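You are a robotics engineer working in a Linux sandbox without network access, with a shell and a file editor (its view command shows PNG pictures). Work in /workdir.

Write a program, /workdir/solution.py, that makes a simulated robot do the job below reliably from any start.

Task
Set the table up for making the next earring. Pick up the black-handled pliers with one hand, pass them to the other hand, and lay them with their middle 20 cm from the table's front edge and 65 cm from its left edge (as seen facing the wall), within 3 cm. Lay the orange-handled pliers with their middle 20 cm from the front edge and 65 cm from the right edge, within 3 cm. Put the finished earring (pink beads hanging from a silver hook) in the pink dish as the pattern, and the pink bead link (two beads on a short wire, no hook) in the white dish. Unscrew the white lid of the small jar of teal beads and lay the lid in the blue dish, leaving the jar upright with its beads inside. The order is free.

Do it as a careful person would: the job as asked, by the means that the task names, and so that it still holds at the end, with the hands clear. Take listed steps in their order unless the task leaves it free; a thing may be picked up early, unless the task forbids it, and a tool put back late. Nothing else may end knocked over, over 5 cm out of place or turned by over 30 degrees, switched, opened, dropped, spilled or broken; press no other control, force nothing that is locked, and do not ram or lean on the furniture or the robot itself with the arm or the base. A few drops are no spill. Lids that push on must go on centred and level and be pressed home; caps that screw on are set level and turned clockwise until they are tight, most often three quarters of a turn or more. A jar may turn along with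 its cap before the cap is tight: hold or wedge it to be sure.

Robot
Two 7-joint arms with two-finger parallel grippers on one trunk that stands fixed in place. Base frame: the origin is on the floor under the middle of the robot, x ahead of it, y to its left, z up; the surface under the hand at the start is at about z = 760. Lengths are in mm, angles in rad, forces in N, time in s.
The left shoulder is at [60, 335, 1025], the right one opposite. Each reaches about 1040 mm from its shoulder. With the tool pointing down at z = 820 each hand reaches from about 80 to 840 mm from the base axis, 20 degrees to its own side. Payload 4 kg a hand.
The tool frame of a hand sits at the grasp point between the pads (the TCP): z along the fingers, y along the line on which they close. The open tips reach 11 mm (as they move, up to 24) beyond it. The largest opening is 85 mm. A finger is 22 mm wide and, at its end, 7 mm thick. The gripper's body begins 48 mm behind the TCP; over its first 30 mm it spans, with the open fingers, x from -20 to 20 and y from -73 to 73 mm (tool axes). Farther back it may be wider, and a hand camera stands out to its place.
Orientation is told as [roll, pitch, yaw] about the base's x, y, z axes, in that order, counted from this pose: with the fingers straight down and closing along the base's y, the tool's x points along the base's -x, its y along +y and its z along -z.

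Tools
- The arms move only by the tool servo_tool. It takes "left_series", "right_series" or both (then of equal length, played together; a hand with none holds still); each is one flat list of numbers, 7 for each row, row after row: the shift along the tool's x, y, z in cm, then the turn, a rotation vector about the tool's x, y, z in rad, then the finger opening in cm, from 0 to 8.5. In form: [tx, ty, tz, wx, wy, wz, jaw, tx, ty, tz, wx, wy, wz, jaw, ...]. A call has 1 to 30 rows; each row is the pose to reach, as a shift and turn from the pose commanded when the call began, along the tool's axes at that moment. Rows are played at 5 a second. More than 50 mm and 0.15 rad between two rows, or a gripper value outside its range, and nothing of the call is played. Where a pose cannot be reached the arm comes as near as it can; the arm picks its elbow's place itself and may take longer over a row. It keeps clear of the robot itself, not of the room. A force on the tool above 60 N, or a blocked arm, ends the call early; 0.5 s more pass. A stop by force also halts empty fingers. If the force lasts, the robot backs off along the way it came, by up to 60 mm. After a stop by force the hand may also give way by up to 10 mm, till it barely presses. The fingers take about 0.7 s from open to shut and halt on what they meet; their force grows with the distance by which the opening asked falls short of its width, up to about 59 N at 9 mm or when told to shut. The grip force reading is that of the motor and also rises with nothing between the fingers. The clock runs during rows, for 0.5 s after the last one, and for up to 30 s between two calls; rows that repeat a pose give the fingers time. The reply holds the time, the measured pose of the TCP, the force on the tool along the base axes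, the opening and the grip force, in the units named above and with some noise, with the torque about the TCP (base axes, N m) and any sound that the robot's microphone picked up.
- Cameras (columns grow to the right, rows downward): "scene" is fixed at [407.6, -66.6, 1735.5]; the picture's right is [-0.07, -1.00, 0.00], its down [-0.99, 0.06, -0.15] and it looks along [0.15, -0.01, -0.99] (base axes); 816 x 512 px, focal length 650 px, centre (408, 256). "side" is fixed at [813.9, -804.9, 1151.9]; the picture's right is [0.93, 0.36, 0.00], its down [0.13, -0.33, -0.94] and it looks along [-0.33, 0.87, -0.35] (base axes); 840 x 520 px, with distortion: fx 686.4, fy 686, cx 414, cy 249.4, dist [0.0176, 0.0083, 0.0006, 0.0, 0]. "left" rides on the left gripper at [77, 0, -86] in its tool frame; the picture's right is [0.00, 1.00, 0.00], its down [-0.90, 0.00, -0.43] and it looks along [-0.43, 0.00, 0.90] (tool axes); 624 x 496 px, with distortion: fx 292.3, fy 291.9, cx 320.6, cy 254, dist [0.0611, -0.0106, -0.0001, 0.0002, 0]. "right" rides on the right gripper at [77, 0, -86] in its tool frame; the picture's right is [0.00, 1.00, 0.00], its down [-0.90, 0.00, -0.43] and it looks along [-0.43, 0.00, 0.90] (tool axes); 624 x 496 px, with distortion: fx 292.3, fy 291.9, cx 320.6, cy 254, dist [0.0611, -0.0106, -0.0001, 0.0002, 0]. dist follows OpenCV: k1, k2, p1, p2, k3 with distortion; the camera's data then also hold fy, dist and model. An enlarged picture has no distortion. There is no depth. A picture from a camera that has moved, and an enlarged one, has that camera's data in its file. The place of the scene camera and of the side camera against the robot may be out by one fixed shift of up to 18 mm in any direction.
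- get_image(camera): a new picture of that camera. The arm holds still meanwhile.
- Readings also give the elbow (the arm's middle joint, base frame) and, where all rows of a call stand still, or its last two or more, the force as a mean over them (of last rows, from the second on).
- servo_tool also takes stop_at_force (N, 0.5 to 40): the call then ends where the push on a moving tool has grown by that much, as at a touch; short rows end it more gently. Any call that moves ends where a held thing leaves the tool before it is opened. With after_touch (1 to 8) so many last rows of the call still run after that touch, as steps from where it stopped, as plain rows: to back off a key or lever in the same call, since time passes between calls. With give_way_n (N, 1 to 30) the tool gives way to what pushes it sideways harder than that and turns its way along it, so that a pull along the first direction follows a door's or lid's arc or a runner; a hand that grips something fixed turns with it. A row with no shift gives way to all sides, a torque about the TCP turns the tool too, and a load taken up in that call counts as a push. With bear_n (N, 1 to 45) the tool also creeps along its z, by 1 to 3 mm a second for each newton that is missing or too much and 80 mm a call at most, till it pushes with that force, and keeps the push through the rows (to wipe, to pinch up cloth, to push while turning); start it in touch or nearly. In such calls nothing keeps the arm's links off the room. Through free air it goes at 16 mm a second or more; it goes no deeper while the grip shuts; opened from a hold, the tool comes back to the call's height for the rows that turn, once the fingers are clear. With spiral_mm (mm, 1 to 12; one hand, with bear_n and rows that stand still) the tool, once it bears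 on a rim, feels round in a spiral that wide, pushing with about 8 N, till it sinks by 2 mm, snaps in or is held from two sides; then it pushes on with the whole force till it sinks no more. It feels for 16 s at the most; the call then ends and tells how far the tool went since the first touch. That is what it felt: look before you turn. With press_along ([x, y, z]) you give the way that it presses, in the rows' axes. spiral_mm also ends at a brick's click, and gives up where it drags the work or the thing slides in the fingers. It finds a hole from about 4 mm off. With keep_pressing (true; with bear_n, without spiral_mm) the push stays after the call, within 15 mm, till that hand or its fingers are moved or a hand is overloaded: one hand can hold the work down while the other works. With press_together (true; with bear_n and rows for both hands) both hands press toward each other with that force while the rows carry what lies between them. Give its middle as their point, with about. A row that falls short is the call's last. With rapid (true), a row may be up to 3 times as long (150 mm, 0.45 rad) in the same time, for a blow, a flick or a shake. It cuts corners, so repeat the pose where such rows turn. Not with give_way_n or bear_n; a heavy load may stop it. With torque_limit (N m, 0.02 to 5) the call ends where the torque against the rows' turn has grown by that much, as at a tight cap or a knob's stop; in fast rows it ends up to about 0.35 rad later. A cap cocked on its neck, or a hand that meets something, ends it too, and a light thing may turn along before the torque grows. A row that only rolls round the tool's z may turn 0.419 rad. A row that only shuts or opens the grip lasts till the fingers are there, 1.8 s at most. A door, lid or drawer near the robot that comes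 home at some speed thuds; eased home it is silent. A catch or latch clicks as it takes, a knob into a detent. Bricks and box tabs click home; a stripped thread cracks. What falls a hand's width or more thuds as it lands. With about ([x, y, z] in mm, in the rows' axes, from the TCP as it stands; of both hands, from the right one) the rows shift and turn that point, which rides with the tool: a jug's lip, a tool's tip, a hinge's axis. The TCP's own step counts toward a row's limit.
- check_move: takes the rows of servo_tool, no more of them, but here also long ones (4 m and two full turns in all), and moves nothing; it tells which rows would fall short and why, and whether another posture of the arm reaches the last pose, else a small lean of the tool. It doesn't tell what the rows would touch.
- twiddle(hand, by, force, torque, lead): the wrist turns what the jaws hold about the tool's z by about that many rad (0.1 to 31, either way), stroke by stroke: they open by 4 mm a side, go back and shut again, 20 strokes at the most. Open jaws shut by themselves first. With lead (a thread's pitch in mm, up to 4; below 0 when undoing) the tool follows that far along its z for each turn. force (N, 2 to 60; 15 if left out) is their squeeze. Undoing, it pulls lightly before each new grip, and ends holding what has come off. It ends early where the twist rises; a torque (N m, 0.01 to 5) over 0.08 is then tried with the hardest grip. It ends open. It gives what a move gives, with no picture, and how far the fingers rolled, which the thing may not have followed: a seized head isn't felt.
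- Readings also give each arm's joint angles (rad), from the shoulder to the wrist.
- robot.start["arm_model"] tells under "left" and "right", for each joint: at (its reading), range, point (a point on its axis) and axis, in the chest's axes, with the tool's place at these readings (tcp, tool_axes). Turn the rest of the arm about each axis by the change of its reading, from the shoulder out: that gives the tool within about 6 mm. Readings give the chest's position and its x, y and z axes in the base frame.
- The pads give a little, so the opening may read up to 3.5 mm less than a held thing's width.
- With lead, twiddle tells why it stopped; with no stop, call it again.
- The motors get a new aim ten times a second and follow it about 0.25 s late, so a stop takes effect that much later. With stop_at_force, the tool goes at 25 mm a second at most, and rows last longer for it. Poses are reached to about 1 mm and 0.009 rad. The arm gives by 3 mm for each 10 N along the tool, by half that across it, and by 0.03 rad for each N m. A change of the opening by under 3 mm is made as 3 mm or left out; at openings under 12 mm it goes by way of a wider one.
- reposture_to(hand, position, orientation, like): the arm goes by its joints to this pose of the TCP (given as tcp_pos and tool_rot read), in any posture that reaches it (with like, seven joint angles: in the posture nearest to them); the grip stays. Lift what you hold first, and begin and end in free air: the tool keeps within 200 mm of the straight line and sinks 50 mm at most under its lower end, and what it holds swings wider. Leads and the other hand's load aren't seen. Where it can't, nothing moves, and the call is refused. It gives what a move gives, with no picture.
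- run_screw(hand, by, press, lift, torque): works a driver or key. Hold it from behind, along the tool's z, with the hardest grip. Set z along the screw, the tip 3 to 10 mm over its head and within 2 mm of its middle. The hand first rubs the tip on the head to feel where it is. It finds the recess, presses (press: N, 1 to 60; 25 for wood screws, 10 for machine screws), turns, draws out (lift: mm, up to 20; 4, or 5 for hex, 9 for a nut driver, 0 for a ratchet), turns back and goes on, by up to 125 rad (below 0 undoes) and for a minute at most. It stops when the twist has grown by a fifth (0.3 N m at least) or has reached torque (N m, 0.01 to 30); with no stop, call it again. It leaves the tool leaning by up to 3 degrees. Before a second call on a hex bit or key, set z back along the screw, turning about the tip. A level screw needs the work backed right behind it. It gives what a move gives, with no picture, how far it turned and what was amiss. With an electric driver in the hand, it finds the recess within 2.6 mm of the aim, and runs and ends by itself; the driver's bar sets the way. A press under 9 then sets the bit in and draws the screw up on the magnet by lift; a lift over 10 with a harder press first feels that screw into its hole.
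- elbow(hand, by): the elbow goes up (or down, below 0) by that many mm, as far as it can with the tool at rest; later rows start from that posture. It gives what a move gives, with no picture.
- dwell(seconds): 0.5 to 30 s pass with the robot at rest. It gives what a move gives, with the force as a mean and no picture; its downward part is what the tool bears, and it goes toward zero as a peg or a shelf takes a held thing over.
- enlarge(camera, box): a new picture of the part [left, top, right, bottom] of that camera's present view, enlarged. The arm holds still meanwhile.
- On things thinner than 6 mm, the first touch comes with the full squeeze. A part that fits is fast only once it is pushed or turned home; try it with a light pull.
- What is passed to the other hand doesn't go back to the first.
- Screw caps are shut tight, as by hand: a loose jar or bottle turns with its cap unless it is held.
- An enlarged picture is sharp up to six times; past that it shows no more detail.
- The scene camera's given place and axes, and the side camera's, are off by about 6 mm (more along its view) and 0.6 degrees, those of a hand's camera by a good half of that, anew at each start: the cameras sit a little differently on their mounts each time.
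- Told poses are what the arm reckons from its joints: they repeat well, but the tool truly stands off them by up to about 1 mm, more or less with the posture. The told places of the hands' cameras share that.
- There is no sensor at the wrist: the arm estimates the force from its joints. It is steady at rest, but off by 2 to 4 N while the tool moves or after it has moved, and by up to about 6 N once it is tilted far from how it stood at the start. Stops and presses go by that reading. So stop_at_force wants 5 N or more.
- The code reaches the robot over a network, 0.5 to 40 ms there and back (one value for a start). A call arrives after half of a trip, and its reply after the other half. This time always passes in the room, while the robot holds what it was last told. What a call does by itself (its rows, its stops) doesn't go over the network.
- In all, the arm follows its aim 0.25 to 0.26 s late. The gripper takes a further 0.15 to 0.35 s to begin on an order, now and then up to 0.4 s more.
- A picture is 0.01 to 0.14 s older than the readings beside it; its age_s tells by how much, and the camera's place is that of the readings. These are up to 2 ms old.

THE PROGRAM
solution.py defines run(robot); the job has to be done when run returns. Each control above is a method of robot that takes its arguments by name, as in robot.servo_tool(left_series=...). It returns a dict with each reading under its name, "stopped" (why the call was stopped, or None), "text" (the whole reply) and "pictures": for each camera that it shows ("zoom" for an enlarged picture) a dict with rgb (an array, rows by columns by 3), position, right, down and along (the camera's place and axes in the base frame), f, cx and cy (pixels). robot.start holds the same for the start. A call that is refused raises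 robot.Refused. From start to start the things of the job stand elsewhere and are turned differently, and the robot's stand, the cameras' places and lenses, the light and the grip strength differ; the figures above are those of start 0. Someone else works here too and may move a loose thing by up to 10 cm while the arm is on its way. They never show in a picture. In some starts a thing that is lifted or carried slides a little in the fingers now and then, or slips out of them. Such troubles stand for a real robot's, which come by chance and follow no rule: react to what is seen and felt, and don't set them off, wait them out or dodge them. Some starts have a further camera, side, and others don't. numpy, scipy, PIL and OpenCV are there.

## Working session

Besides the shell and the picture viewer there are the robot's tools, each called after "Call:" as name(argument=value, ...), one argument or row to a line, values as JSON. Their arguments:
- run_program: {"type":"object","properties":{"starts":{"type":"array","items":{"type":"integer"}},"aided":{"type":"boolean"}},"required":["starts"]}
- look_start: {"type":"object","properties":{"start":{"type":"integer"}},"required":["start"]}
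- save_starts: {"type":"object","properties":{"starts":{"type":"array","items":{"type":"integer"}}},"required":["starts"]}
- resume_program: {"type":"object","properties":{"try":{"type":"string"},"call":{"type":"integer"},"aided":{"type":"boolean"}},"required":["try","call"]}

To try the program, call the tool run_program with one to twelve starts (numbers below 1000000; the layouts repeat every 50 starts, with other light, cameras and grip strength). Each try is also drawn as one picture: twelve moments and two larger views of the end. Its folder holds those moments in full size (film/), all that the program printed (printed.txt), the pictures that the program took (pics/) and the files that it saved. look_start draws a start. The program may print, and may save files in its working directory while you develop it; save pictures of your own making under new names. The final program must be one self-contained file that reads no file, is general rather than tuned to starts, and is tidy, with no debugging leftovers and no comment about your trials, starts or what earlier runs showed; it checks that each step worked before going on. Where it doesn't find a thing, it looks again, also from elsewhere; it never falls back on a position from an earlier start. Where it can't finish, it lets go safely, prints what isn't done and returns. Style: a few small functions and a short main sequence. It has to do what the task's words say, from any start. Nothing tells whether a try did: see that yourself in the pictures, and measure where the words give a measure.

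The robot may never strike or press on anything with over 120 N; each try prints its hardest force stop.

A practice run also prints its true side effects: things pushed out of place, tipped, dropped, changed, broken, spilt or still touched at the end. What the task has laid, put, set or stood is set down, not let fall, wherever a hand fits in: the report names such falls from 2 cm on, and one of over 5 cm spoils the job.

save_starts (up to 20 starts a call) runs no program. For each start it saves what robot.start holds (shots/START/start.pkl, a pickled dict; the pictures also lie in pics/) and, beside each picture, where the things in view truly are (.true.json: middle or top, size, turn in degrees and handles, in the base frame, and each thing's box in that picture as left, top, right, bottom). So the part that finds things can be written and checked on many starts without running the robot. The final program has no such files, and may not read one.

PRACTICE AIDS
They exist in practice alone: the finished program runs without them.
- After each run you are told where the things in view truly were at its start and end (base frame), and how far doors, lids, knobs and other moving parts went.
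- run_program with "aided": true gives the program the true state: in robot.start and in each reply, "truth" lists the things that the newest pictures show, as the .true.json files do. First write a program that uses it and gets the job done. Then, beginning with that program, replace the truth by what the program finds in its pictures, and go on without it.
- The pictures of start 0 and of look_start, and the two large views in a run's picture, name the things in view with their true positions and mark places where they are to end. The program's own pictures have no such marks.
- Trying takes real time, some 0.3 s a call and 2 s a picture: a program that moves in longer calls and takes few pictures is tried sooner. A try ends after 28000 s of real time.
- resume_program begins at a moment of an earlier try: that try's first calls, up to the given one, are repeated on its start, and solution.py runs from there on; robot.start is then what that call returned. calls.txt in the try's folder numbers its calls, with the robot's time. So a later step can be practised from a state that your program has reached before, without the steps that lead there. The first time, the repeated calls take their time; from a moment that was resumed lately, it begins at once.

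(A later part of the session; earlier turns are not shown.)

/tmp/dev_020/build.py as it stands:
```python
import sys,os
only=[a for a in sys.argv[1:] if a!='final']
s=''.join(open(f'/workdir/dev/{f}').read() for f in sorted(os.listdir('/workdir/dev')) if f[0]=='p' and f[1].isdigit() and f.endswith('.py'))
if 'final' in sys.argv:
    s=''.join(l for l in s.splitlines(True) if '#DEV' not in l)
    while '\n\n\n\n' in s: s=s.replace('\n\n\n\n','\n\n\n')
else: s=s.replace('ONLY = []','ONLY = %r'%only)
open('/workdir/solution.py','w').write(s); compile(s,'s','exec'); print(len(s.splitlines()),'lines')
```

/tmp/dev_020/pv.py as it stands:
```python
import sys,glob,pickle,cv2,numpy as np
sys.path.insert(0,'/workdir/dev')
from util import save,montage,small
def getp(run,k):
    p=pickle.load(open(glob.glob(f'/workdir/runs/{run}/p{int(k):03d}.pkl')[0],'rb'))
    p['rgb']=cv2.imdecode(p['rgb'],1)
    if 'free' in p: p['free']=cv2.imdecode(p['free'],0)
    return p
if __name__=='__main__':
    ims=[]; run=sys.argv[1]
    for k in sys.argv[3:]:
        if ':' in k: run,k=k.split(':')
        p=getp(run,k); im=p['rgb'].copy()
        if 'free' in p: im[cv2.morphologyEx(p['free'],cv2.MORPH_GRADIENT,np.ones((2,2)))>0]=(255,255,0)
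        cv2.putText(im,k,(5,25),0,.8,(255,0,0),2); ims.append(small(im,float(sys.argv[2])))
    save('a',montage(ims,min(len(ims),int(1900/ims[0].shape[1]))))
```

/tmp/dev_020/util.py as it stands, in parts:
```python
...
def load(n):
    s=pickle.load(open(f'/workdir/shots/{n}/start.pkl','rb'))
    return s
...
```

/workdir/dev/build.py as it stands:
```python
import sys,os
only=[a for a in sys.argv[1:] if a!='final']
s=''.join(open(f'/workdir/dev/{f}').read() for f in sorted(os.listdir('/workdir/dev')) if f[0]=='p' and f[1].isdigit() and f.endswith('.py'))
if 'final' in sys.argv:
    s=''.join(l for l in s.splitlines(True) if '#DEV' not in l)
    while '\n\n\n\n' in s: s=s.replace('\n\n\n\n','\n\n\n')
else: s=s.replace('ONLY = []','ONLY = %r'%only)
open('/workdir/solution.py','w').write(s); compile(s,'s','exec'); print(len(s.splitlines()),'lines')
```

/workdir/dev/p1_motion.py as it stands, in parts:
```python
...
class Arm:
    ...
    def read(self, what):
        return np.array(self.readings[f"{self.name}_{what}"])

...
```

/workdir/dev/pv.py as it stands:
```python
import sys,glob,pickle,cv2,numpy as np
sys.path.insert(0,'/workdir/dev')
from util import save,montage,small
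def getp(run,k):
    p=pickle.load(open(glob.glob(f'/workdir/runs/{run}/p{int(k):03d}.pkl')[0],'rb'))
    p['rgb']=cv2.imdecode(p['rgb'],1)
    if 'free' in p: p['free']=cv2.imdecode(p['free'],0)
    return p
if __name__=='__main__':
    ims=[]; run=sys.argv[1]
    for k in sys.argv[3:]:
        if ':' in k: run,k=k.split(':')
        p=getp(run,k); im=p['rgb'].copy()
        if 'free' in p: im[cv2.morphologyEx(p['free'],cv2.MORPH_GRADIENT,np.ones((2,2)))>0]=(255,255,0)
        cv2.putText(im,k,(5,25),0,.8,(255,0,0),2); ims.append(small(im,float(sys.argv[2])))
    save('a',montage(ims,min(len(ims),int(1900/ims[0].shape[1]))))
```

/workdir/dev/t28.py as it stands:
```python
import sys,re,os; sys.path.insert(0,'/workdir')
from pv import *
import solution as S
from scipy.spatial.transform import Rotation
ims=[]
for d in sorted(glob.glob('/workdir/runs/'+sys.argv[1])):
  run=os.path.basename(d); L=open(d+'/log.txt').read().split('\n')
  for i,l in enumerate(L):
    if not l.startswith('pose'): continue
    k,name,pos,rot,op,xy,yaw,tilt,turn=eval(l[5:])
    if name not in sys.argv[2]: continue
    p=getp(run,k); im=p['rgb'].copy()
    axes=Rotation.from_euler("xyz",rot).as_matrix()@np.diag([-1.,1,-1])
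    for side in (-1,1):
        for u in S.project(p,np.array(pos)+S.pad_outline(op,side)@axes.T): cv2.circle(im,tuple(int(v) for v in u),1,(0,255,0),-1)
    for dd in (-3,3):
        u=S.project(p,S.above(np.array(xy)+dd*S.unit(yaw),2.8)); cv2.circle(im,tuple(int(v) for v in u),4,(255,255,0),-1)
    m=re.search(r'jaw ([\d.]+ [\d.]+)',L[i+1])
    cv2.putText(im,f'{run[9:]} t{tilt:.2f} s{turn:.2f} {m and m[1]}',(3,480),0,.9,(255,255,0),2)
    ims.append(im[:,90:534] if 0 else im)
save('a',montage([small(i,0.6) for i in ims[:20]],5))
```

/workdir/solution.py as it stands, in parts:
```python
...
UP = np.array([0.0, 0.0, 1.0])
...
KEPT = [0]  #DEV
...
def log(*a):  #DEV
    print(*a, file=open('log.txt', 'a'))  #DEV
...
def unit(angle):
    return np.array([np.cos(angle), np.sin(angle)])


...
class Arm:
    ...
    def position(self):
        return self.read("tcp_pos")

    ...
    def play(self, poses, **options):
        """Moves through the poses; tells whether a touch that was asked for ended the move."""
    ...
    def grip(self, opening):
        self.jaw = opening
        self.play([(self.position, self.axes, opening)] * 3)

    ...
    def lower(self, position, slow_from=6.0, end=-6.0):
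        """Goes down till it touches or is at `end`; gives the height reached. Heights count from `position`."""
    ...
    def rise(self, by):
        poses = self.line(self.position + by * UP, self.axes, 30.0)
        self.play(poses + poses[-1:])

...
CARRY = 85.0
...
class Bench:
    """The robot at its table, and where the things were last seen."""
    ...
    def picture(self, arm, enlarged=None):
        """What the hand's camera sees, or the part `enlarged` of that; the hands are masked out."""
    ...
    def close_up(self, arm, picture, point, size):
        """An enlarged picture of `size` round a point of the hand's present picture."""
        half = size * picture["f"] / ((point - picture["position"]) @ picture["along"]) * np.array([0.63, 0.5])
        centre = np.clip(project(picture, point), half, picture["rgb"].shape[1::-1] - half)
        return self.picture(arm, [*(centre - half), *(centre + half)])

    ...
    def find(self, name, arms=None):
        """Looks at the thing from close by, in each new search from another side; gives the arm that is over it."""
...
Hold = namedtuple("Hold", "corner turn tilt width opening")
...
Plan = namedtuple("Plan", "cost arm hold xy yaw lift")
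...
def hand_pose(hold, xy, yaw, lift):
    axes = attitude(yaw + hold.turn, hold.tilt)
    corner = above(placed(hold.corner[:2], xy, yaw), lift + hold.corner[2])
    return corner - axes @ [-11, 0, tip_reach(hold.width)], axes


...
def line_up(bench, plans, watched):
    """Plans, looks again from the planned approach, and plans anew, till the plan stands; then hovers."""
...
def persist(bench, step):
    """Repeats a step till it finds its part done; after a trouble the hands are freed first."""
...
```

Call:
run_program(
  starts=[1257,809,2,16,1429,7,57,107],
)

```text
start 1257: the program ran to its end; ended at 177 s after 157 calls; force stops 0; side effects: none; picture: runs/030_start1257/film.png
truly, at the start (base frame, mm): flat-nose pliers middle [739.0, 86.0, 765.0], turned -90.0 degrees; work table top [650.0, 150.0, 760.0], turned -90.0 degrees; round-nose pliers middle [662.0, 32.0, 766.0], turned -90.0 degrees; bead earring middle [910.0, 265.0, 761.0], turned -48.0 degrees; sorting dish middle [710.0, -110.0, 772.0], turned -90.0 degrees; bead link middle [694.0, 246.0, 763.0], turned 114.0 degrees; sorting dish middle [438.0, -184.0, 772.0], turned 7.0 degrees; teal bead jar middle [480.0, -90.0, 789.0], turned -90.0 degrees; sorting dish middle [453.0, 181.0, 772.0], turned -7.0 degrees; jar lid middle [480.0, -90.0, 815.0], turned -90.0 degrees; ear hook middle [605.0, 226.0, 761.0], turned -29.0 degrees; steel bangle middle [650.0, -185.0, 762.0], turned -90.0 degrees; ear hook middle [593.0, 305.0, 761.0], turned -35.0 degrees; brass bangle middle [620.0, -270.0, 762.0], turned -90.0 degrees; round-nose pliers handle middle [636.0, 28.0, 766.0], turned to -0.0 degrees (shut 0.0, open 15.0); ear hook middle [633.0, 287.0, 761.0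], turned -151.0 degrees
truly, at the end (base frame, mm): flat-nose pliers middle [739.0, 86.0, 765.0], turned -90.0 degrees; work table top [650.0, 150.0, 760.0], turned -90.0 degrees; round-nose pliers middle [662.0, 32.0, 766.0], turned -90.0 degrees; bead earring middle [926.0, 284.0, 761.0], turned 37.0 degrees; sorting dish middle [710.0, -110.0, 772.0], turned -90.0 degrees; bead link middle [694.0, 246.0, 763.0], turned 114.0 degrees; sorting dish middle [438.0, -184.0, 772.0], turned 7.0 degrees; teal bead jar middle [480.0, -90.0, 789.0], turned -90.0 degrees; sorting dish middle [453.0, 181.0, 772.0], turned -7.0 degrees; water jug middle [630.0, -525.0, 832.0], turned -70.0 degrees; sponge middle [580.0, -380.0, 776.0]; head pin middle [568.0, 364.0, 761.0], turned 160.0 degrees; head pin middle [572.0, 364.0, 761.0], turned 164.0 degrees; head pin middle [576.0, 363.0, 761.0], turned 169.0 degrees; head pin middle [581.0, 363.0, 761.0], turned 174.0 degrees; head pin middle [585.0, 366.0, 761.0], turned 178.0 degrees
truly, parts that move: round-nose pliers handle turns from 0 (shut) to 15 (open) degrees: -0 at the start, -0 to -0 on the way, -0 at the end; kitchen scale tare button slides from 0 (shut) to 2 (open) mm: -0 at the start, -0 to -0 on the way, -0 at the end; cleaner start key slides from 0 (shut) to 2 (open) mm: -0 at the start, -0 to -0 on the way, -0 at the end; cleaner time key slides from 0 (shut) to 2 (open) mm: -0 at the start, -0 to -0 on the way, -0 at the end; bead drop turns from -125 (shut) to 125 (open) degrees: -101.7 at the start, -107.1 to -43.5 on the way, -43.5 at the end; flat-nose pliers handle turns from 0 (shut) to 24 (open) degrees: -0 at the start, -0 to -0 on the way, -0 at the end; pin end turns from 0 (shut) to 85 (open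) degrees: 0 at the start, 0 to 0 on the way, 0 at the end; pin end turns from 0 (shut) to 85 (open) degrees: 0 at the start, 0 to 0 on the way, 0 at the end
trouble: the fingers closed on nothing
trouble: stopped in row 4 (left hand): the held thing left the tool; 
trouble: no way to reach it
trouble: no way to reach it
trouble: no way to reach it
trouble: no way to reach it
trouble: no way to reach it
trouble: no way to reach it
trouble: no way to reach it
trouble: no way to reach it
trouble: no way to reach it
trouble: no way to reach it
trouble: no way to reach it
trouble: no way to reach it
Not done: put the earring in the pink dish

start 809: the program ran to its end; ended at 88 s after 81 calls; force stops 0; side effects: none; picture: runs/030_start809/film.png
truly, at the start (base frame, mm): flat-nose pliers middle [839.0, -14.0, 765.0], turned -90.0 degrees; work table top [750.0, 50.0, 760.0], turned -90.0 degrees; round-nose pliers middle [672.0, -70.0, 766.0], turned -90.0 degrees; sorting dish middle [810.0, -210.0, 772.0], turned -90.0 degrees; bead link middle [794.0, 146.0, 763.0], turned 114.0 degrees; sorting dish middle [547.0, -295.0, 772.0], turned -176.0 degrees; teal bead jar middle [580.0, -190.0, 789.0], turned -90.0 degrees; sorting dish middle [396.0, -24.0, 772.0], turned 101.0 degrees; jar lid middle [580.0, -190.0, 815.0], turned -90.0 degrees; ear hook middle [705.0, 126.0, 761.0], turned -29.0 degrees; ear hook middle [693.0, 205.0, 761.0], turned -35.0 degrees; ear hook middle [721.0, 100.0, 761.0], turned -5.0 degrees; ear hook middle [720.0, 95.0, 761.0], turned -92.0 degrees; head pin middle [681.0, 263.0, 761.0], turned 174.0 degrees; head pin middle [685.0, 266.0, 761.0], turned 178.0 degrees; head pin middle [689.0, 263.0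, 761.0], turned -178.0 degrees
truly, at the end (base frame, mm): flat-nose pliers middle [839.0, -14.0, 765.0], turned -90.0 degrees; work table top [750.0, 50.0, 760.0], turned -90.0 degrees; round-nose pliers middle [672.0, -70.0, 766.0], turned -90.0 degrees; bead earring middle [820.0, -207.0, 765.0], turned -30.0 degrees; sorting dish middle [810.0, -210.0, 772.0], turned -90.0 degrees; bead link middle [794.0, 146.0, 763.0], turned 114.0 degrees; sorting dish middle [547.0, -295.0, 772.0], turned -176.0 degrees; teal bead jar middle [580.0, -190.0, 789.0], turned -90.0 degrees; sorting dish middle [396.0, -24.0, 772.0], turned 101.0 degrees; kitchen scale tare button middle [624.0, 615.0, 779.0], slid to -0.0 (shut 0.0, open 2.0); sponge middle [680.0, -480.0, 776.0]; jar lid middle [580.0, -190.0, 815.0], turned -90.0 degrees; water jug middle [730.0, -625.0, 832.0], turned -70.0 degrees; kitchen scale middle [710.0, 670.0, 769.0], turned -90.0 degrees; brass bangle middle [720.0, -370.0, 762.0], turned -90.0 degrees
truly, parts that move: kitchen scale tare button slides from 0 (shut) to 2 (open) mm: -0 at the start, -0 to -0 on the way, -0 at the end; round-nose pliers handle turns from 0 (shut) to 15 (open) degrees: -0 at the start, -0 to -0 on the way, -0 at the end; cleaner start key slides from 0 (shut) to 2 (open) mm: -0 at the start, -0 to -0 on the way, -0 at the end; hook eye turns from 0 (shut) to 70 (open) degrees: -0 at the start, -0 to -0 on the way, -0 at the end; hook eye turns from 0 (shut) to 70 (open) degrees: -0 at the start, -0 to -0 on the way, -0 at the end; hook eye turns from 0 (shut) to 70 (open) degrees: -0 at the start, -0 to -0 on the way, -0 at the end; bead drop turns from -125 (shut) to 125 (open) degrees: -101.7 at the start, -125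 to -100.7 on the way, -115.2 at the end; flat-nose pliers handle turns from 0 (shut) to 24 (open) degrees: -0 at the start, -0 to -0 on the way, -0 at the end

start 2: the program ran to its end; ended at 132 s after 90 calls; force stops 0; side effects: none; picture: runs/030_start2/film.png
truly, at the start (base frame, mm): flat-nose pliers middle [739.0, -14.0, 765.0], turned -90.0 degrees; work table top [650.0, 50.0, 760.0], turned -90.0 degrees; round-nose pliers middle [557.0, -52.0, 766.0], turned -90.0 degrees; sorting dish middle [512.0, -313.0, 772.0], turned 108.0 degrees; bead link middle [694.0, 146.0, 763.0], turned 114.0 degrees; sorting dish middle [632.0, -64.0, 772.0], turned 172.0 degrees; teal bead jar middle [480.0, -190.0, 789.0], turned -90.0 degrees; sorting dish middle [524.0, 77.0, 772.0], turned 8.0 degrees; ear hook middle [593.0, 205.0, 761.0], turned -35.0 degrees; jar lid middle [480.0, -190.0, 815.0], turned -90.0 degrees; ear hook middle [605.0, 126.0, 761.0], turned -29.0 degrees; ear hook middle [633.0, 187.0, 761.0], turned -151.0 degrees; ear hook middle [637.0, 191.0, 761.0], turned -1.0 degrees; ear hook middle [621.0, 100.0, 761.0], turned -5.0 degrees; ear hook middle [620.0, 95.0, 761.0], turned -92.0 degrees; ear hook middle [621.0, 69.0, 761.0], turned 9.0 degrees
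truly, at the end (base frame, mm): flat-nose pliers middle [739.0, -14.0, 765.0], turned -90.0 degrees; work table top [650.0, 50.0, 760.0], turned -90.0 degrees; round-nose pliers middle [557.0, -52.0, 766.0], turned -90.0 degrees; bead earring middle [502.0, -317.0, 765.0], turned 164.0 degrees; sorting dish middle [512.0, -313.0, 772.0], turned 108.0 degrees; bead link middle [694.0, 146.0, 763.0], turned 114.0 degrees; sorting dish middle [632.0, -64.0, 772.0], turned 172.0 degrees; teal bead jar middle [480.0, -190.0, 789.0], turned -90.0 degrees; sorting dish middle [524.0, 77.0, 772.0], turned 8.0 degrees; sponge middle [580.0, -480.0, 776.0]; water jug middle [630.0, -625.0, 832.0], turned -70.0 degrees; bead drop middle [515.0, -316.0, 767.0], turned to -122.5 degrees (shut -125.0, open 125.0); brass bangle middle [620.0, -370.0, 762.0], turned -90.0 degrees; jar lid middle [480.0, -190.0, 815.0], turned -90.0 degrees; steel bangle middle [650.0, -285.0, 762.0], turned -90.0 degrees; cleaner time key middle [786.0, -444.0, 802.0], slid to -0.0 (shut 0.0, open 2.0)
truly, parts that move: round-nose pliers handle turns from 0 (shut) to 15 (open) degrees: -0 at the start, -0 to -0 on the way, -0 at the end; cleaner time key slides from 0 (shut) to 2 (open) mm: -0 at the start, -0 to -0 on the way, -0 at the end; kitchen scale tare button slides from 0 (shut) to 2 (open) mm: -0 at the start, -0 to -0 on the way, -0 at the end; cleaner start key slides from 0 (shut) to 2 (open) mm: -0 at the start, -0 to -0 on the way, -0 at the end; pin end turns from 0 (shut) to 85 (open) degrees: -0 at the start, -0 to -0 on the way, -0 at the end; flat-nose pliers handle turns from 0 (shut) to 24 (open) degrees: -0 at the start, -0 to -0 on the way, -0 at the end; bead drop turns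 from -125 (shut) to 125 (open) degrees: -101.7 at the start, -125 to -100.7 on the way, -122.5 at the end; phone side button slides from 0 (shut) to 1 (open) mm: -0 at the start, -0 to -0 on the way, -0 at the end

start 16: the program ran to its end; ended at 79 s after 73 calls; force stops 0; side effects: none; picture: runs/030_start16/film.png
truly, at the start (base frame, mm): flat-nose pliers middle [839.0, 86.0, 765.0], turned -90.0 degrees; work table top [750.0, 150.0, 760.0], turned -90.0 degrees; round-nose pliers middle [712.0, 65.0, 766.0], turned -90.0 degrees; bead earring middle [934.0, 108.0, 761.0], turned -169.0 degrees; sorting dish middle [717.0, -95.0, 772.0], turned -86.0 degrees; bead link middle [794.0, 246.0, 763.0], turned 114.0 degrees; sorting dish middle [554.0, -172.0, 772.0], turned -89.0 degrees; teal bead jar middle [580.0, -90.0, 789.0], turned -90.0 degrees; sorting dish middle [509.0, 313.0, 772.0], turned -119.0 degrees; jar lid middle [580.0, -90.0, 815.0], turned -90.0 degrees; ear hook middle [692.0, 305.0, 761.0], turned -35.0 degrees; head pin middle [668.0, 364.0, 761.0], turned 160.0 degrees; head pin middle [672.0, 364.0, 761.0], turned 164.0 degrees; head pin middle [676.0, 363.0, 761.0], turned 169.0 degrees; head pin middle [681.0, 364.0, 761.0], turned 174.0 degrees; ear hook middle [705.0, 226.0, 761.0], turned -29.0 degrees
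truly, at the end (base frame, mm): flat-nose pliers middle [839.0, 86.0, 765.0], turned -90.0 degrees; work table top [750.0, 150.0, 760.0], turned -90.0 degrees; round-nose pliers middle [712.0, 65.0, 766.0], turned -90.0 degrees; bead earring middle [707.0, -95.0, 765.0], turned 148.0 degrees; sorting dish middle [717.0, -95.0, 772.0], turned -85.0 degrees; bead link middle [794.0, 246.0, 763.0], turned 114.0 degrees; sorting dish middle [554.0, -172.0, 772.0], turned -89.0 degrees; teal bead jar middle [580.0, -90.0, 789.0], turned -90.0 degrees; sorting dish middle [509.0, 313.0, 772.0], turned -119.0 degrees; water jug middle [730.0, -525.0, 832.0], turned -70.0 degrees; sponge middle [680.0, -380.0, 776.0]; head pin middle [668.0, 364.0, 761.0], turned 160.0 degrees; head pin middle [672.0, 364.0, 761.0], turned 164.0 degrees; head pin middle [676.0, 363.0, 761.0], turned 169.0 degrees; head pin middle [681.0, 364.0, 761.0], turned 174.0 degrees; head pin middle [689.0, 363.0, 761.0], turned -178.0 degrees
truly, parts that move: kitchen scale tare button slides from 0 (shut) to 2 (open) mm: -0 at the start, -0 to -0 on the way, -0 at the end; cleaner start key slides from 0 (shut) to 2 (open) mm: -0 at the start, -0 to -0 on the way, -0 at the end; flat-nose pliers handle turns from 0 (shut) to 24 (open) degrees: -0 at the start, -0 to -0 on the way, -0 at the end; bead drop turns from -125 (shut) to 125 (open) degrees: -101.7 at the start, -125 to -101.7 on the way, -124.9 at the end; round-nose pliers handle turns from 0 (shut) to 15 (open) degrees: -0 at the start, -0 to -0 on the way, -0 at the end

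start 1429: the program ran to its end; ended at 81 s after 75 calls; force stops 0; side effects: none; picture: runs/030_start1429/film.png
truly, at the start (base frame, mm): flat-nose pliers middle [739.0, -14.0, 765.0], turned -90.0 degrees; work table top [650.0, 50.0, 760.0], turned -90.0 degrees; round-nose pliers middle [556.0, -68.0, 766.0], turned -90.0 degrees; sorting dish middle [710.0, -210.0, 772.0], turned -90.0 degrees; bead link middle [694.0, 146.0, 763.0], turned 114.0 degrees; sorting dish middle [629.0, -110.0, 772.0], turned -177.0 degrees; teal bead jar middle [480.0, -190.0, 789.0], turned -90.0 degrees; sorting dish middle [443.0, 86.0, 772.0], turned -136.0 degrees; jar lid middle [480.0, -190.0, 815.0], turned -90.0 degrees; round-nose pliers handle middle [530.0, -72.0, 766.0], turned to -0.0 degrees (shut 0.0, open 15.0); steel bangle middle [650.0, -285.0, 762.0], turned -90.0 degrees; brass bangle middle [620.0, -370.0, 762.0], turned -90.0 degrees; ear hook middle [605.0, 126.0, 761.0], turned -29.0 degrees; sponge middle [580.0, -480.0, 776.0]; ear hook middle [621.0, 100.0, 761.0], turned -5.0 degrees; ear hook middle [633.0, 187.0, 761.0], turned -151.0 degrees
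truly, at the end (base frame, mm): flat-nose pliers middle [739.0, -14.0, 765.0], turned -90.0 degrees; work table top [650.0, 50.0, 760.0], turned -90.0 degrees; round-nose pliers middle [556.0, -68.0, 766.0], turned -90.0 degrees; bead earring middle [707.0, -215.0, 766.0], turned -134.0 degrees; sorting dish middle [710.0, -210.0, 772.0], turned -90.0 degrees; bead link middle [694.0, 146.0, 763.0], turned 114.0 degrees; sorting dish middle [629.0, -110.0, 772.0], turned -177.0 degrees; teal bead jar middle [480.0, -190.0, 789.0], turned -90.0 degrees; sorting dish middle [443.0, 86.0, 772.0], turned -136.0 degrees; kitchen scale tare button middle [524.0, 615.0, 779.0], slid to -0.0 (shut 0.0, open 2.0); sponge middle [580.0, -480.0, 776.0]; water jug middle [630.0, -625.0, 832.0], turned -70.0 degrees; kitchen scale middle [610.0, 670.0, 769.0], turned -90.0 degrees; brass bangle middle [620.0, -370.0, 762.0], turned -90.0 degrees; jar lid middle [480.0, -190.0, 815.0], turned -90.0 degrees; steel bangle middle [650.0, -285.0, 762.0], turned -90.0 degrees
truly, parts that move: round-nose pliers handle turns from 0 (shut) to 15 (open) degrees: -0 at the start, -0 to -0 on the way, -0 at the end; kitchen scale tare button slides from 0 (shut) to 2 (open) mm: -0 at the start, -0 to -0 on the way, -0 at the end; cleaner start key slides from 0 (shut) to 2 (open) mm: -0 at the start, -0 to -0 on the way, -0 at the end; bead drop turns from -125 (shut) to 125 (open) degrees: -101.7 at the start, -101.7 to -9.3 on the way, -9.3 at the end; flat-nose pliers handle turns from 0 (shut) to 24 (open) degrees: -0 at the start, -0 to -0 on the way, -0 at the end

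start 7: the program ran to its end; ended at 322 s after 305 calls; force stops 0; side effects: none; picture: runs/030_start7/film.png
truly, at the start (base frame, mm): flat-nose pliers middle [739.0, 86.0, 765.0], turned -90.0 degrees; work table top [650.0, 150.0, 760.0], turned -90.0 degrees; round-nose pliers middle [662.0, 32.0, 766.0], turned -90.0 degrees; bead earring middle [910.0, 265.0, 761.0], turned -48.0 degrees; sorting dish middle [710.0, -110.0, 772.0], turned -90.0 degrees; bead link middle [694.0, 246.0, 763.0], turned 114.0 degrees; sorting dish middle [438.0, -184.0, 772.0], turned 7.0 degrees; teal bead jar middle [480.0, -90.0, 789.0], turned -90.0 degrees; sorting dish middle [453.0, 181.0, 772.0], turned -7.0 degrees; jar lid middle [480.0, -90.0, 815.0], turned -90.0 degrees; steel bangle middle [650.0, -185.0, 762.0], turned -90.0 degrees; brass bangle middle [620.0, -270.0, 762.0], turned -90.0 degrees; sponge middle [580.0, -380.0, 776.0]; gift box lid middle [770.0, -210.0, 781.0], turned -90.0 degrees; round-nose pliers handle middle [636.0, 28.0, 766.0], turned to -0.0 degrees (shut 0.0, open 15.0); ear hook middle [605.0, 226.0, 761.0], turned -29.0 degrees
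truly, at the end (base frame, mm): flat-nose pliers middle [739.0, 86.0, 765.0], turned -90.0 degrees; work table top [650.0, 150.0, 760.0], turned -90.0 degrees; round-nose pliers middle [662.0, 32.0, 766.0], turned -90.0 degrees; bead earring middle [917.0, 236.0, 761.0], turned 96.0 degrees; sorting dish middle [710.0, -110.0, 772.0], turned -90.0 degrees; bead link middle [694.0, 246.0, 763.0], turned 114.0 degrees; sorting dish middle [438.0, -184.0, 772.0], turned 7.0 degrees; teal bead jar middle [480.0, -90.0, 789.0], turned -90.0 degrees; sorting dish middle [453.0, 181.0, 772.0], turned -7.0 degrees; water jug middle [630.0, -525.0, 832.0], turned -70.0 degrees; kitchen scale tare button middle [524.0, 715.0, 779.0], slid to -0.0 (shut 0.0, open 2.0); sponge middle [580.0, -380.0, 776.0]; head pin middle [572.0, 364.0, 761.0], turned 164.0 degrees; head pin middle [576.0, 363.0, 761.0], turned 169.0 degrees; head pin middle [581.0, 363.0, 761.0], turned 174.0 degrees; head pin middle [585.0, 366.0, 761.0], turned 178.0 degrees
truly, parts that move: round-nose pliers handle turns from 0 (shut) to 15 (open) degrees: -0 at the start, -0 to -0 on the way, -0 at the end; kitchen scale tare button slides from 0 (shut) to 2 (open) mm: -0 at the start, -0 to -0 on the way, -0 at the end; cleaner start key slides from 0 (shut) to 2 (open) mm: -0 at the start, -0 to -0 on the way, -0 at the end; bead drop turns from -125 (shut) to 125 (open) degrees: -101.7 at the start, -125 to -19.4 on the way, -125 at the end; flat-nose pliers handle turns from 0 (shut) to 24 (open) degrees: -0 at the start, -0 to -0 on the way, -0 at the end
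trouble: the fingers closed on nothing
trouble: the fingers closed on nothing
trouble: the fingers closed on nothing
trouble: the fingers closed on nothing
trouble: the fingers closed on nothing
trouble: the fingers closed on nothing
trouble: the fingers closed on nothing
trouble: the fingers closed on nothing
trouble: the fingers closed on nothing
trouble: the fingers closed on nothing
trouble: no way to reach it
trouble: something is in the way
trouble: something is in the way
trouble: something is in the way
Not done: put the earring in the pink dish

start 57: the program ran to its end; ended at 102 s after 94 calls; force stops 0; side effects: none; picture: runs/030_start57/film.png
truly, at the start (base frame, mm): flat-nose pliers middle [739.0, 86.0, 765.0], turned -90.0 degrees; work table top [650.0, 150.0, 760.0], turned -90.0 degrees; round-nose pliers middle [662.0, 32.0, 766.0], turned -90.0 degrees; sorting dish middle [710.0, -110.0, 772.0], turned -90.0 degrees; bead link middle [694.0, 246.0, 763.0], turned 114.0 degrees; sorting dish middle [438.0, -184.0, 772.0], turned 7.0 degrees; teal bead jar middle [480.0, -90.0, 789.0], turned -90.0 degrees; sorting dish middle [453.0, 181.0, 772.0], turned -7.0 degrees; jar lid middle [480.0, -90.0, 815.0], turned -90.0 degrees; brass bangle middle [620.0, -270.0, 762.0], turned -90.0 degrees; steel bangle middle [650.0, -185.0, 762.0], turned -90.0 degrees; ear hook middle [592.0, 305.0, 761.0], turned -35.0 degrees; ear hook middle [621.0, 200.0, 761.0], turned -5.0 degrees; ear hook middle [620.0, 195.0, 761.0], turned -92.0 degrees; ear hook middle [621.0, 170.0, 761.0], turned 9.0 degrees; sponge middle [580.0, -380.0, 776.0]
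truly, at the end (base frame, mm): flat-nose pliers middle [739.0, 86.0, 765.0], turned -90.0 degrees; work table top [650.0, 150.0, 760.0], turned -90.0 degrees; round-nose pliers middle [662.0, 32.0, 766.0], turned -90.0 degrees; bead earring middle [707.0, -110.0, 768.0], turned -115.0 degrees; sorting dish middle [710.0, -110.0, 772.0], turned -90.0 degrees; bead link middle [694.0, 246.0, 763.0], turned 114.0 degrees; sorting dish middle [438.0, -184.0, 772.0], turned 7.0 degrees; teal bead jar middle [480.0, -90.0, 789.0], turned -90.0 degrees; sorting dish middle [453.0, 181.0, 772.0], turned -7.0 degrees; water jug middle [630.0, -525.0, 832.0], turned -70.0 degrees; sponge middle [580.0, -380.0, 776.0]; kitchen scale middle [610.0, 770.0, 769.0], turned -90.0 degrees; brass bangle middle [620.0, -270.0, 762.0], turned -90.0 degrees; cleaner start key middle [786.0, -416.0, 802.0], slid to -0.0 (shut 0.0, open 2.0); teardrop pendant mould middle [750.0, 680.0, 764.0], turned -90.0 degrees; jar lid middle [480.0, -90.0, 815.0], turned -90.0 degrees
truly, parts that move: round-nose pliers handle turns from 0 (shut) to 15 (open) degrees: -0 at the start, -0 to -0 on the way, -0 at the end; cleaner time key slides from 0 (shut) to 2 (open) mm: -0 at the start, -0 to -0 on the way, -0 at the end; kitchen scale tare button slides from 0 (shut) to 2 (open) mm: -0 at the start, -0 to -0 on the way, -0 at the end; cleaner start key slides from 0 (shut) to 2 (open) mm: -0 at the start, -0 to -0 on the way, -0 at the end; flat-nose pliers handle turns from 0 (shut) to 24 (open) degrees: -0 at the start, -0 to -0 on the way, -0 at the end; bead drop turns from -125 (shut) to 125 (open) degrees: -101.7 at the start, -101.7 to 3.2 on the way, 3.2 at the end
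trouble: stopped in row 1 (left hand): the held thing left the tool;

start 107: the program ran to its end; ended at 327 s after 298 calls; force stops 0; side effects: none; picture: runs/030_start107/film.png
truly, at the start (base frame, mm): flat-nose pliers middle [739.0, 86.0, 765.0], turned -90.0 degrees; work table top [650.0, 150.0, 760.0], turned -90.0 degrees; round-nose pliers middle [662.0, 32.0, 766.0], turned -90.0 degrees; sorting dish middle [710.0, -110.0, 772.0], turned -90.0 degrees; bead link middle [694.0, 246.0, 763.0], turned 114.0 degrees; sorting dish middle [438.0, -184.0, 772.0], turned 7.0 degrees; teal bead jar middle [480.0, -90.0, 789.0], turned -90.0 degrees; sorting dish middle [453.0, 181.0, 772.0], turned -7.0 degrees; jar lid middle [480.0, -90.0, 815.0], turned -90.0 degrees; brass bangle middle [620.0, -270.0, 762.0], turned -90.0 degrees; steel bangle middle [650.0, -185.0, 762.0], turned -90.0 degrees; round-nose pliers handle middle [636.0, 28.0, 766.0], turned to -0.0 degrees (shut 0.0, open 15.0); sponge middle [580.0, -380.0, 776.0]; flat-nose pliers handle middle [734.0, 125.0, 764.0], turned to -0.0 degrees (shut 0.0, open 24.0); bead tub lid middle [801.0, 292.0, 764.0], turned -90.0 degrees; heart charm middle [760.0, 59.0, 770.0], turned -172.0 degrees
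truly, at the end (base frame, mm): flat-nose pliers middle [739.0, 86.0, 765.0], turned -90.0 degrees; work table top [650.0, 150.0, 760.0], turned -90.0 degrees; round-nose pliers middle [662.0, 32.0, 766.0], turned -90.0 degrees; bead earring middle [702.0, -98.0, 766.0], turned 40.0 degrees; sorting dish middle [710.0, -110.0, 772.0], turned -90.0 degrees; bead link middle [694.0, 246.0, 763.0], turned 114.0 degrees; sorting dish middle [438.0, -184.0, 772.0], turned 7.0 degrees; teal bead jar middle [480.0, -90.0, 789.0], turned -90.0 degrees; sorting dish middle [453.0, 181.0, 772.0], turned -7.0 degrees; water jug middle [630.0, -525.0, 832.0], turned -70.0 degrees; kitchen scale tare button middle [524.0, 715.0, 779.0], slid to -0.0 (shut 0.0, open 2.0); sponge middle [580.0, -380.0, 776.0]; kitchen scale middle [610.0, 770.0, 769.0], turned -90.0 degrees; brass bangle middle [620.0, -270.0, 762.0], turned -90.0 degrees; cleaner start key middle [786.0, -416.0, 802.0], slid to -0.0 (shut 0.0, open 2.0); teardrop pendant mould middle [750.0, 680.0, 764.0], turned -90.0 degrees
truly, parts that move: round-nose pliers handle turns from 0 (shut) to 15 (open) degrees: -0 at the start, -0 to -0 on the way, -0 at the end; flat-nose pliers handle turns from 0 (shut) to 24 (open) degrees: -0 at the start, -0 to -0 on the way, -0 at the end; kitchen scale tare button slides from 0 (shut) to 2 (open) mm: -0 at the start, -0 to -0 on the way, -0 at the end; cleaner start key slides from 0 (shut) to 2 (open) mm: -0 at the start, -0 to -0 on the way, -0 at the end; cleaner time key slides from 0 (shut) to 2 (open) mm: -0 at the start, -0 to -0 on the way, -0 at the end; pin end turns from 0 (shut) to 85 (open) degrees: 0 at the start, 0 to 0 on the way, 0 at the end; pin end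 turns from 0 (shut) to 85 (open) degrees: 0 at the start, 0 to 0 on the way, 0 at the end; pin end turns from 0 (shut) to 85 (open) degrees: 0 at the start, 0 to 0 on the way, 0 at the end
trouble: the fingers closed on nothing
trouble: the fingers closed on nothing
trouble: the fingers closed on nothing
trouble: the fingers closed on nothing
trouble: the fingers closed on nothing
trouble: the fingers closed on nothing
trouble: the fingers closed on nothing
trouble: the fingers closed on nothing
trouble: the fingers closed on nothing
```

```bash
cd /workdir/dev; python t28.py "030_start[1-9]*" earring; cp ../view/a.png ../view/b.png; python - <<'E'
import re
s=open('t28.py').read().replace("ims[:20]","ims[int(sys.argv[3]) if len(sys.argv)>3 else 0:][:20]"); open('t28.py','w').write(s)
E
python t28.py "030_start[1-9]*" earring 13
```

```text
(no output)
```

View /workdir/view/b.png

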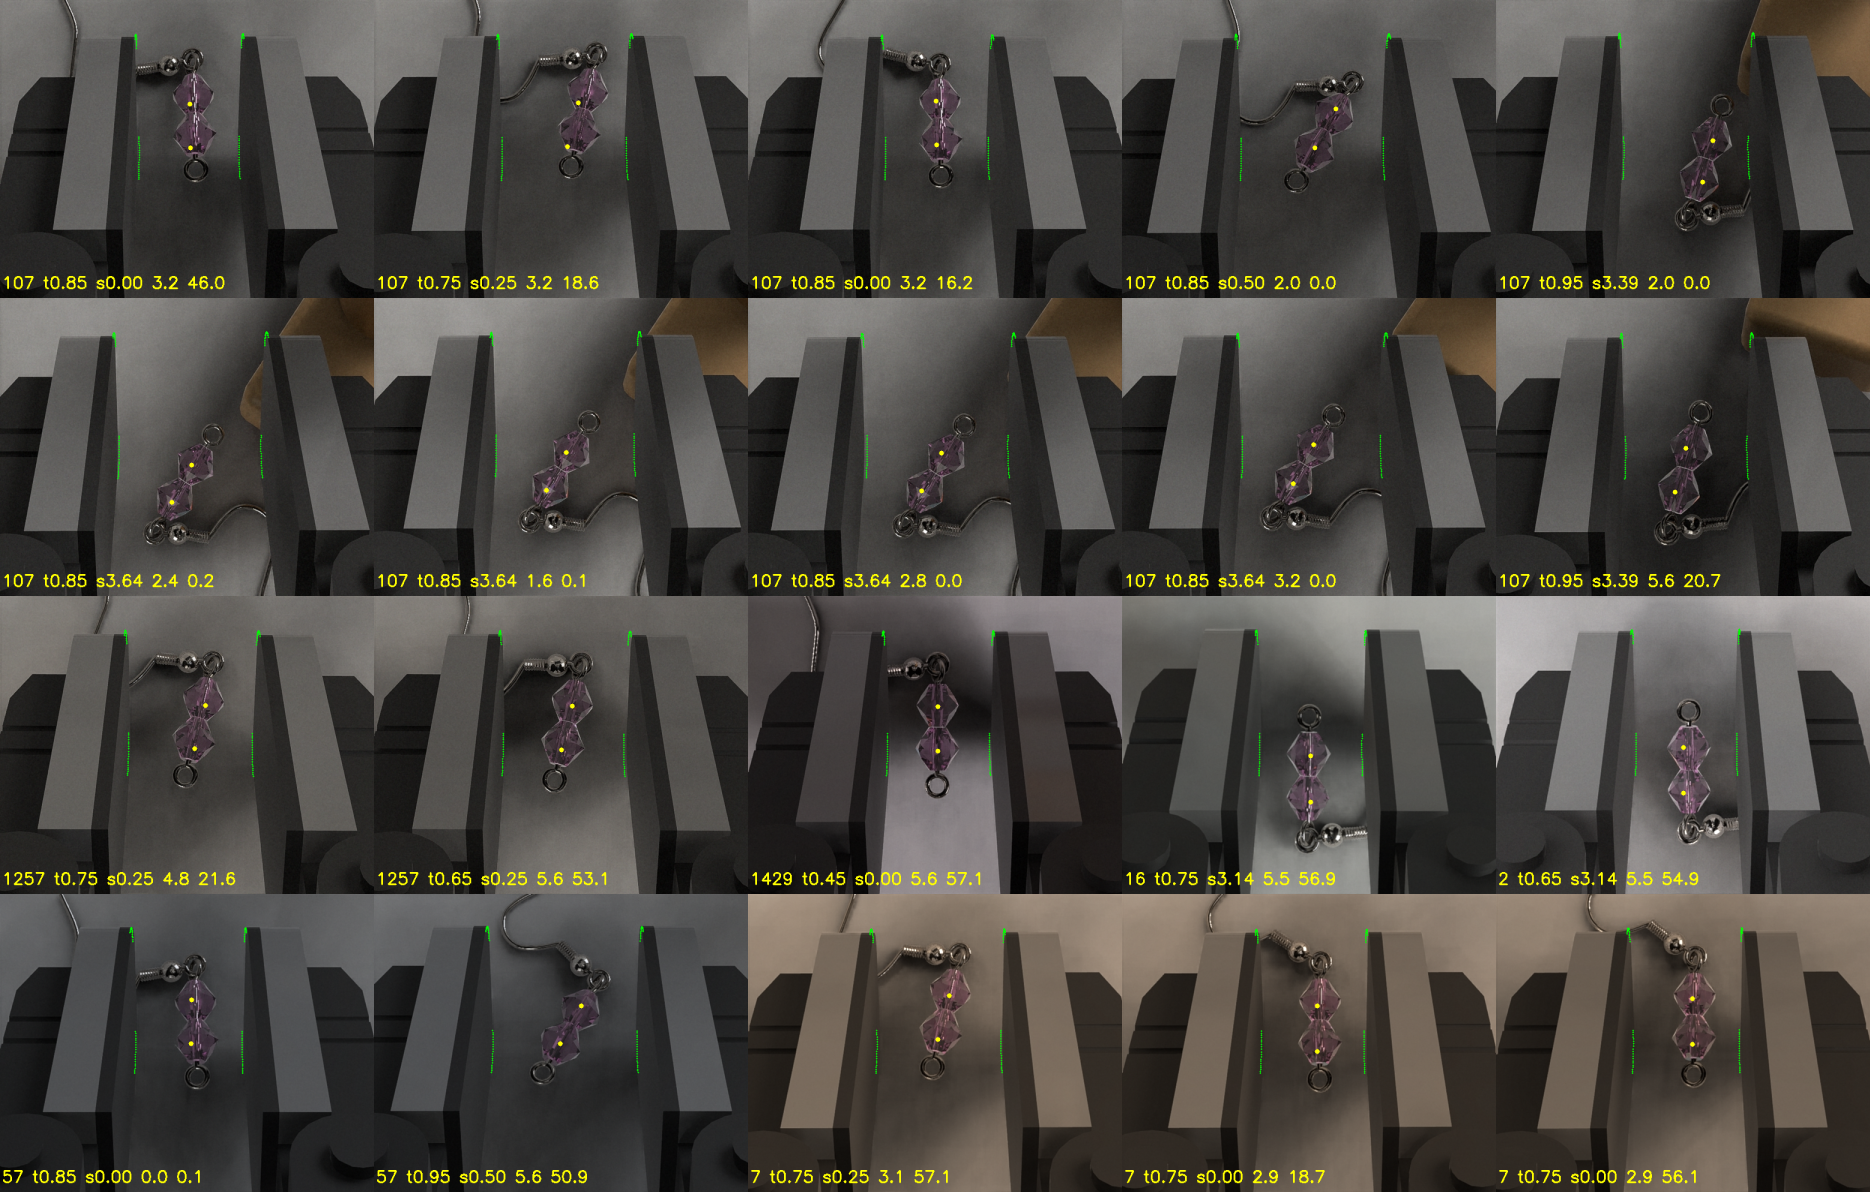

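```bash
cd /workdir/dev; cat > exp4.py <<'E'


def run(robot):
    bench = Bench(robot)
    persist(bench, survey)
    bench.searches = 1
    rng = np.random.default_rng(int(abs(bench.corners[1].sum() * 1000)))
    trials = list(itertools.product((0.55, 0.7, 0.85, 0.95), (-1.8, -0.9, 0, 0.9)))
    try:
        bench.find("earring")
    except Trouble:
        return
    for k in rng.permutation(len(trials)):
        tilt, ahead = trials[k]
        holds = [(0, Hold((*([-3, 0] - ahead * unit(end)), 0), end, tilt, 5.7, 14)) for end in (0, np.pi)]
        try:
            seen = bench.places["earring"]
            plans = lambda: [Plan(c, arm, h, bench.places["earring"].xy, bench.places["earring"].yaw, 0.0) for c, h in holds for arm in bench.arms]
            plan = line_up(bench, plans, "earring")
            arm, hold = plan.arm, plan.hold
            height = arm.lower(hand_pose(*plan[2:])[0])
            arm.rise(0.4)
            bench.close_up(arm, bench.picture(arm), arm.position + arm.axes @ [-8, 0, 22], 40)
            log('pose', repr((KEPT[0], 'earring', arm.position.tolist(), arm.read('tool_rot').tolist(), float(arm.read('opening')), plan.xy.tolist(), float(plan.yaw), float(hold.tilt), float(hold.turn))))
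            res = None
            try:
                arm.grip(2.5)
                res = (float(arm.read('opening')), float(arm.read('grip_force')))
                arm.play([(arm.position + UP * h, arm.axes, 2.5) for h in (2, 4, 4, 4, 2, 0.3, 0.3)])
                res += (float(arm.read('opening')), float(arm.read('grip_force')))
            except Trouble as t:
                res = (res, 'lost')
            log('TRIAL', tilt, ahead, round(hold.turn), round(height, 1), res)
            arm.grip(14)
            arm.rise(CARRY)
        except Trouble as t:
            log('TRIAL skip', tilt, ahead, t)
            if "not found" in str(t):
                return
E
python build.py; cat exp4.py >> ../solution.py; python - <<'E'
import json,glob
for s in range(40):
  for f in glob.glob(f'/workdir/shots/{s}/**/*.true.json',recursive=True):
    t=json.load(open(f)); t=t if isinstance(t,list) else t['things']
    e=[x for x in t if x['name']=='bead earring']
    if e: print(s,e[0]['centre'][:2],e[0]['yaw'],end=' | '); break
E
```

```text
1435 lines
3 [583.0, 226.0] -166.0 | 4 [522.0, 126.0] 0.0 | 5 [490.0, 92.0] 169.0 | 6 [602.0, 129.0] -137.0 | 7 [910.0, 265.0] -48.0 | 8 [684.0, 195.0] -105.0 | 10 [568.0, 340.0] 33.0 | 12 [580.0, 51.0] 169.0 | 15 [675.0, 25.0] 82.0 | 16 [934.0, 108.0] -169.0 | 20 [753.0, 129.0] 129.0 | 22 [712.0, 162.0] 136.0 | 23 [934.0, 48.0] -174.0 | 24 [650.0, -121.0] 127.0 | 25 [727.0, -117.0] -24.0 | 26 [788.0, -82.0] 163.0 | 27 [663.0, -3.0] -18.0 | 28 [520.0, 287.0] 109.0 | 30 [779.0, 147.0] 142.0 | 31 [859.0, 82.0] 135.0 | 32 [722.0, 89.0] 121.0 | 33 [627.0, 273.0] 57.0 | 35 [638.0, -8.0] 177.0 | 36 [797.0, 126.0] 115.0 | 38 [614.0, 45.0] -135.0 | 39 [575.0, 206.0] -131.0 | 
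```

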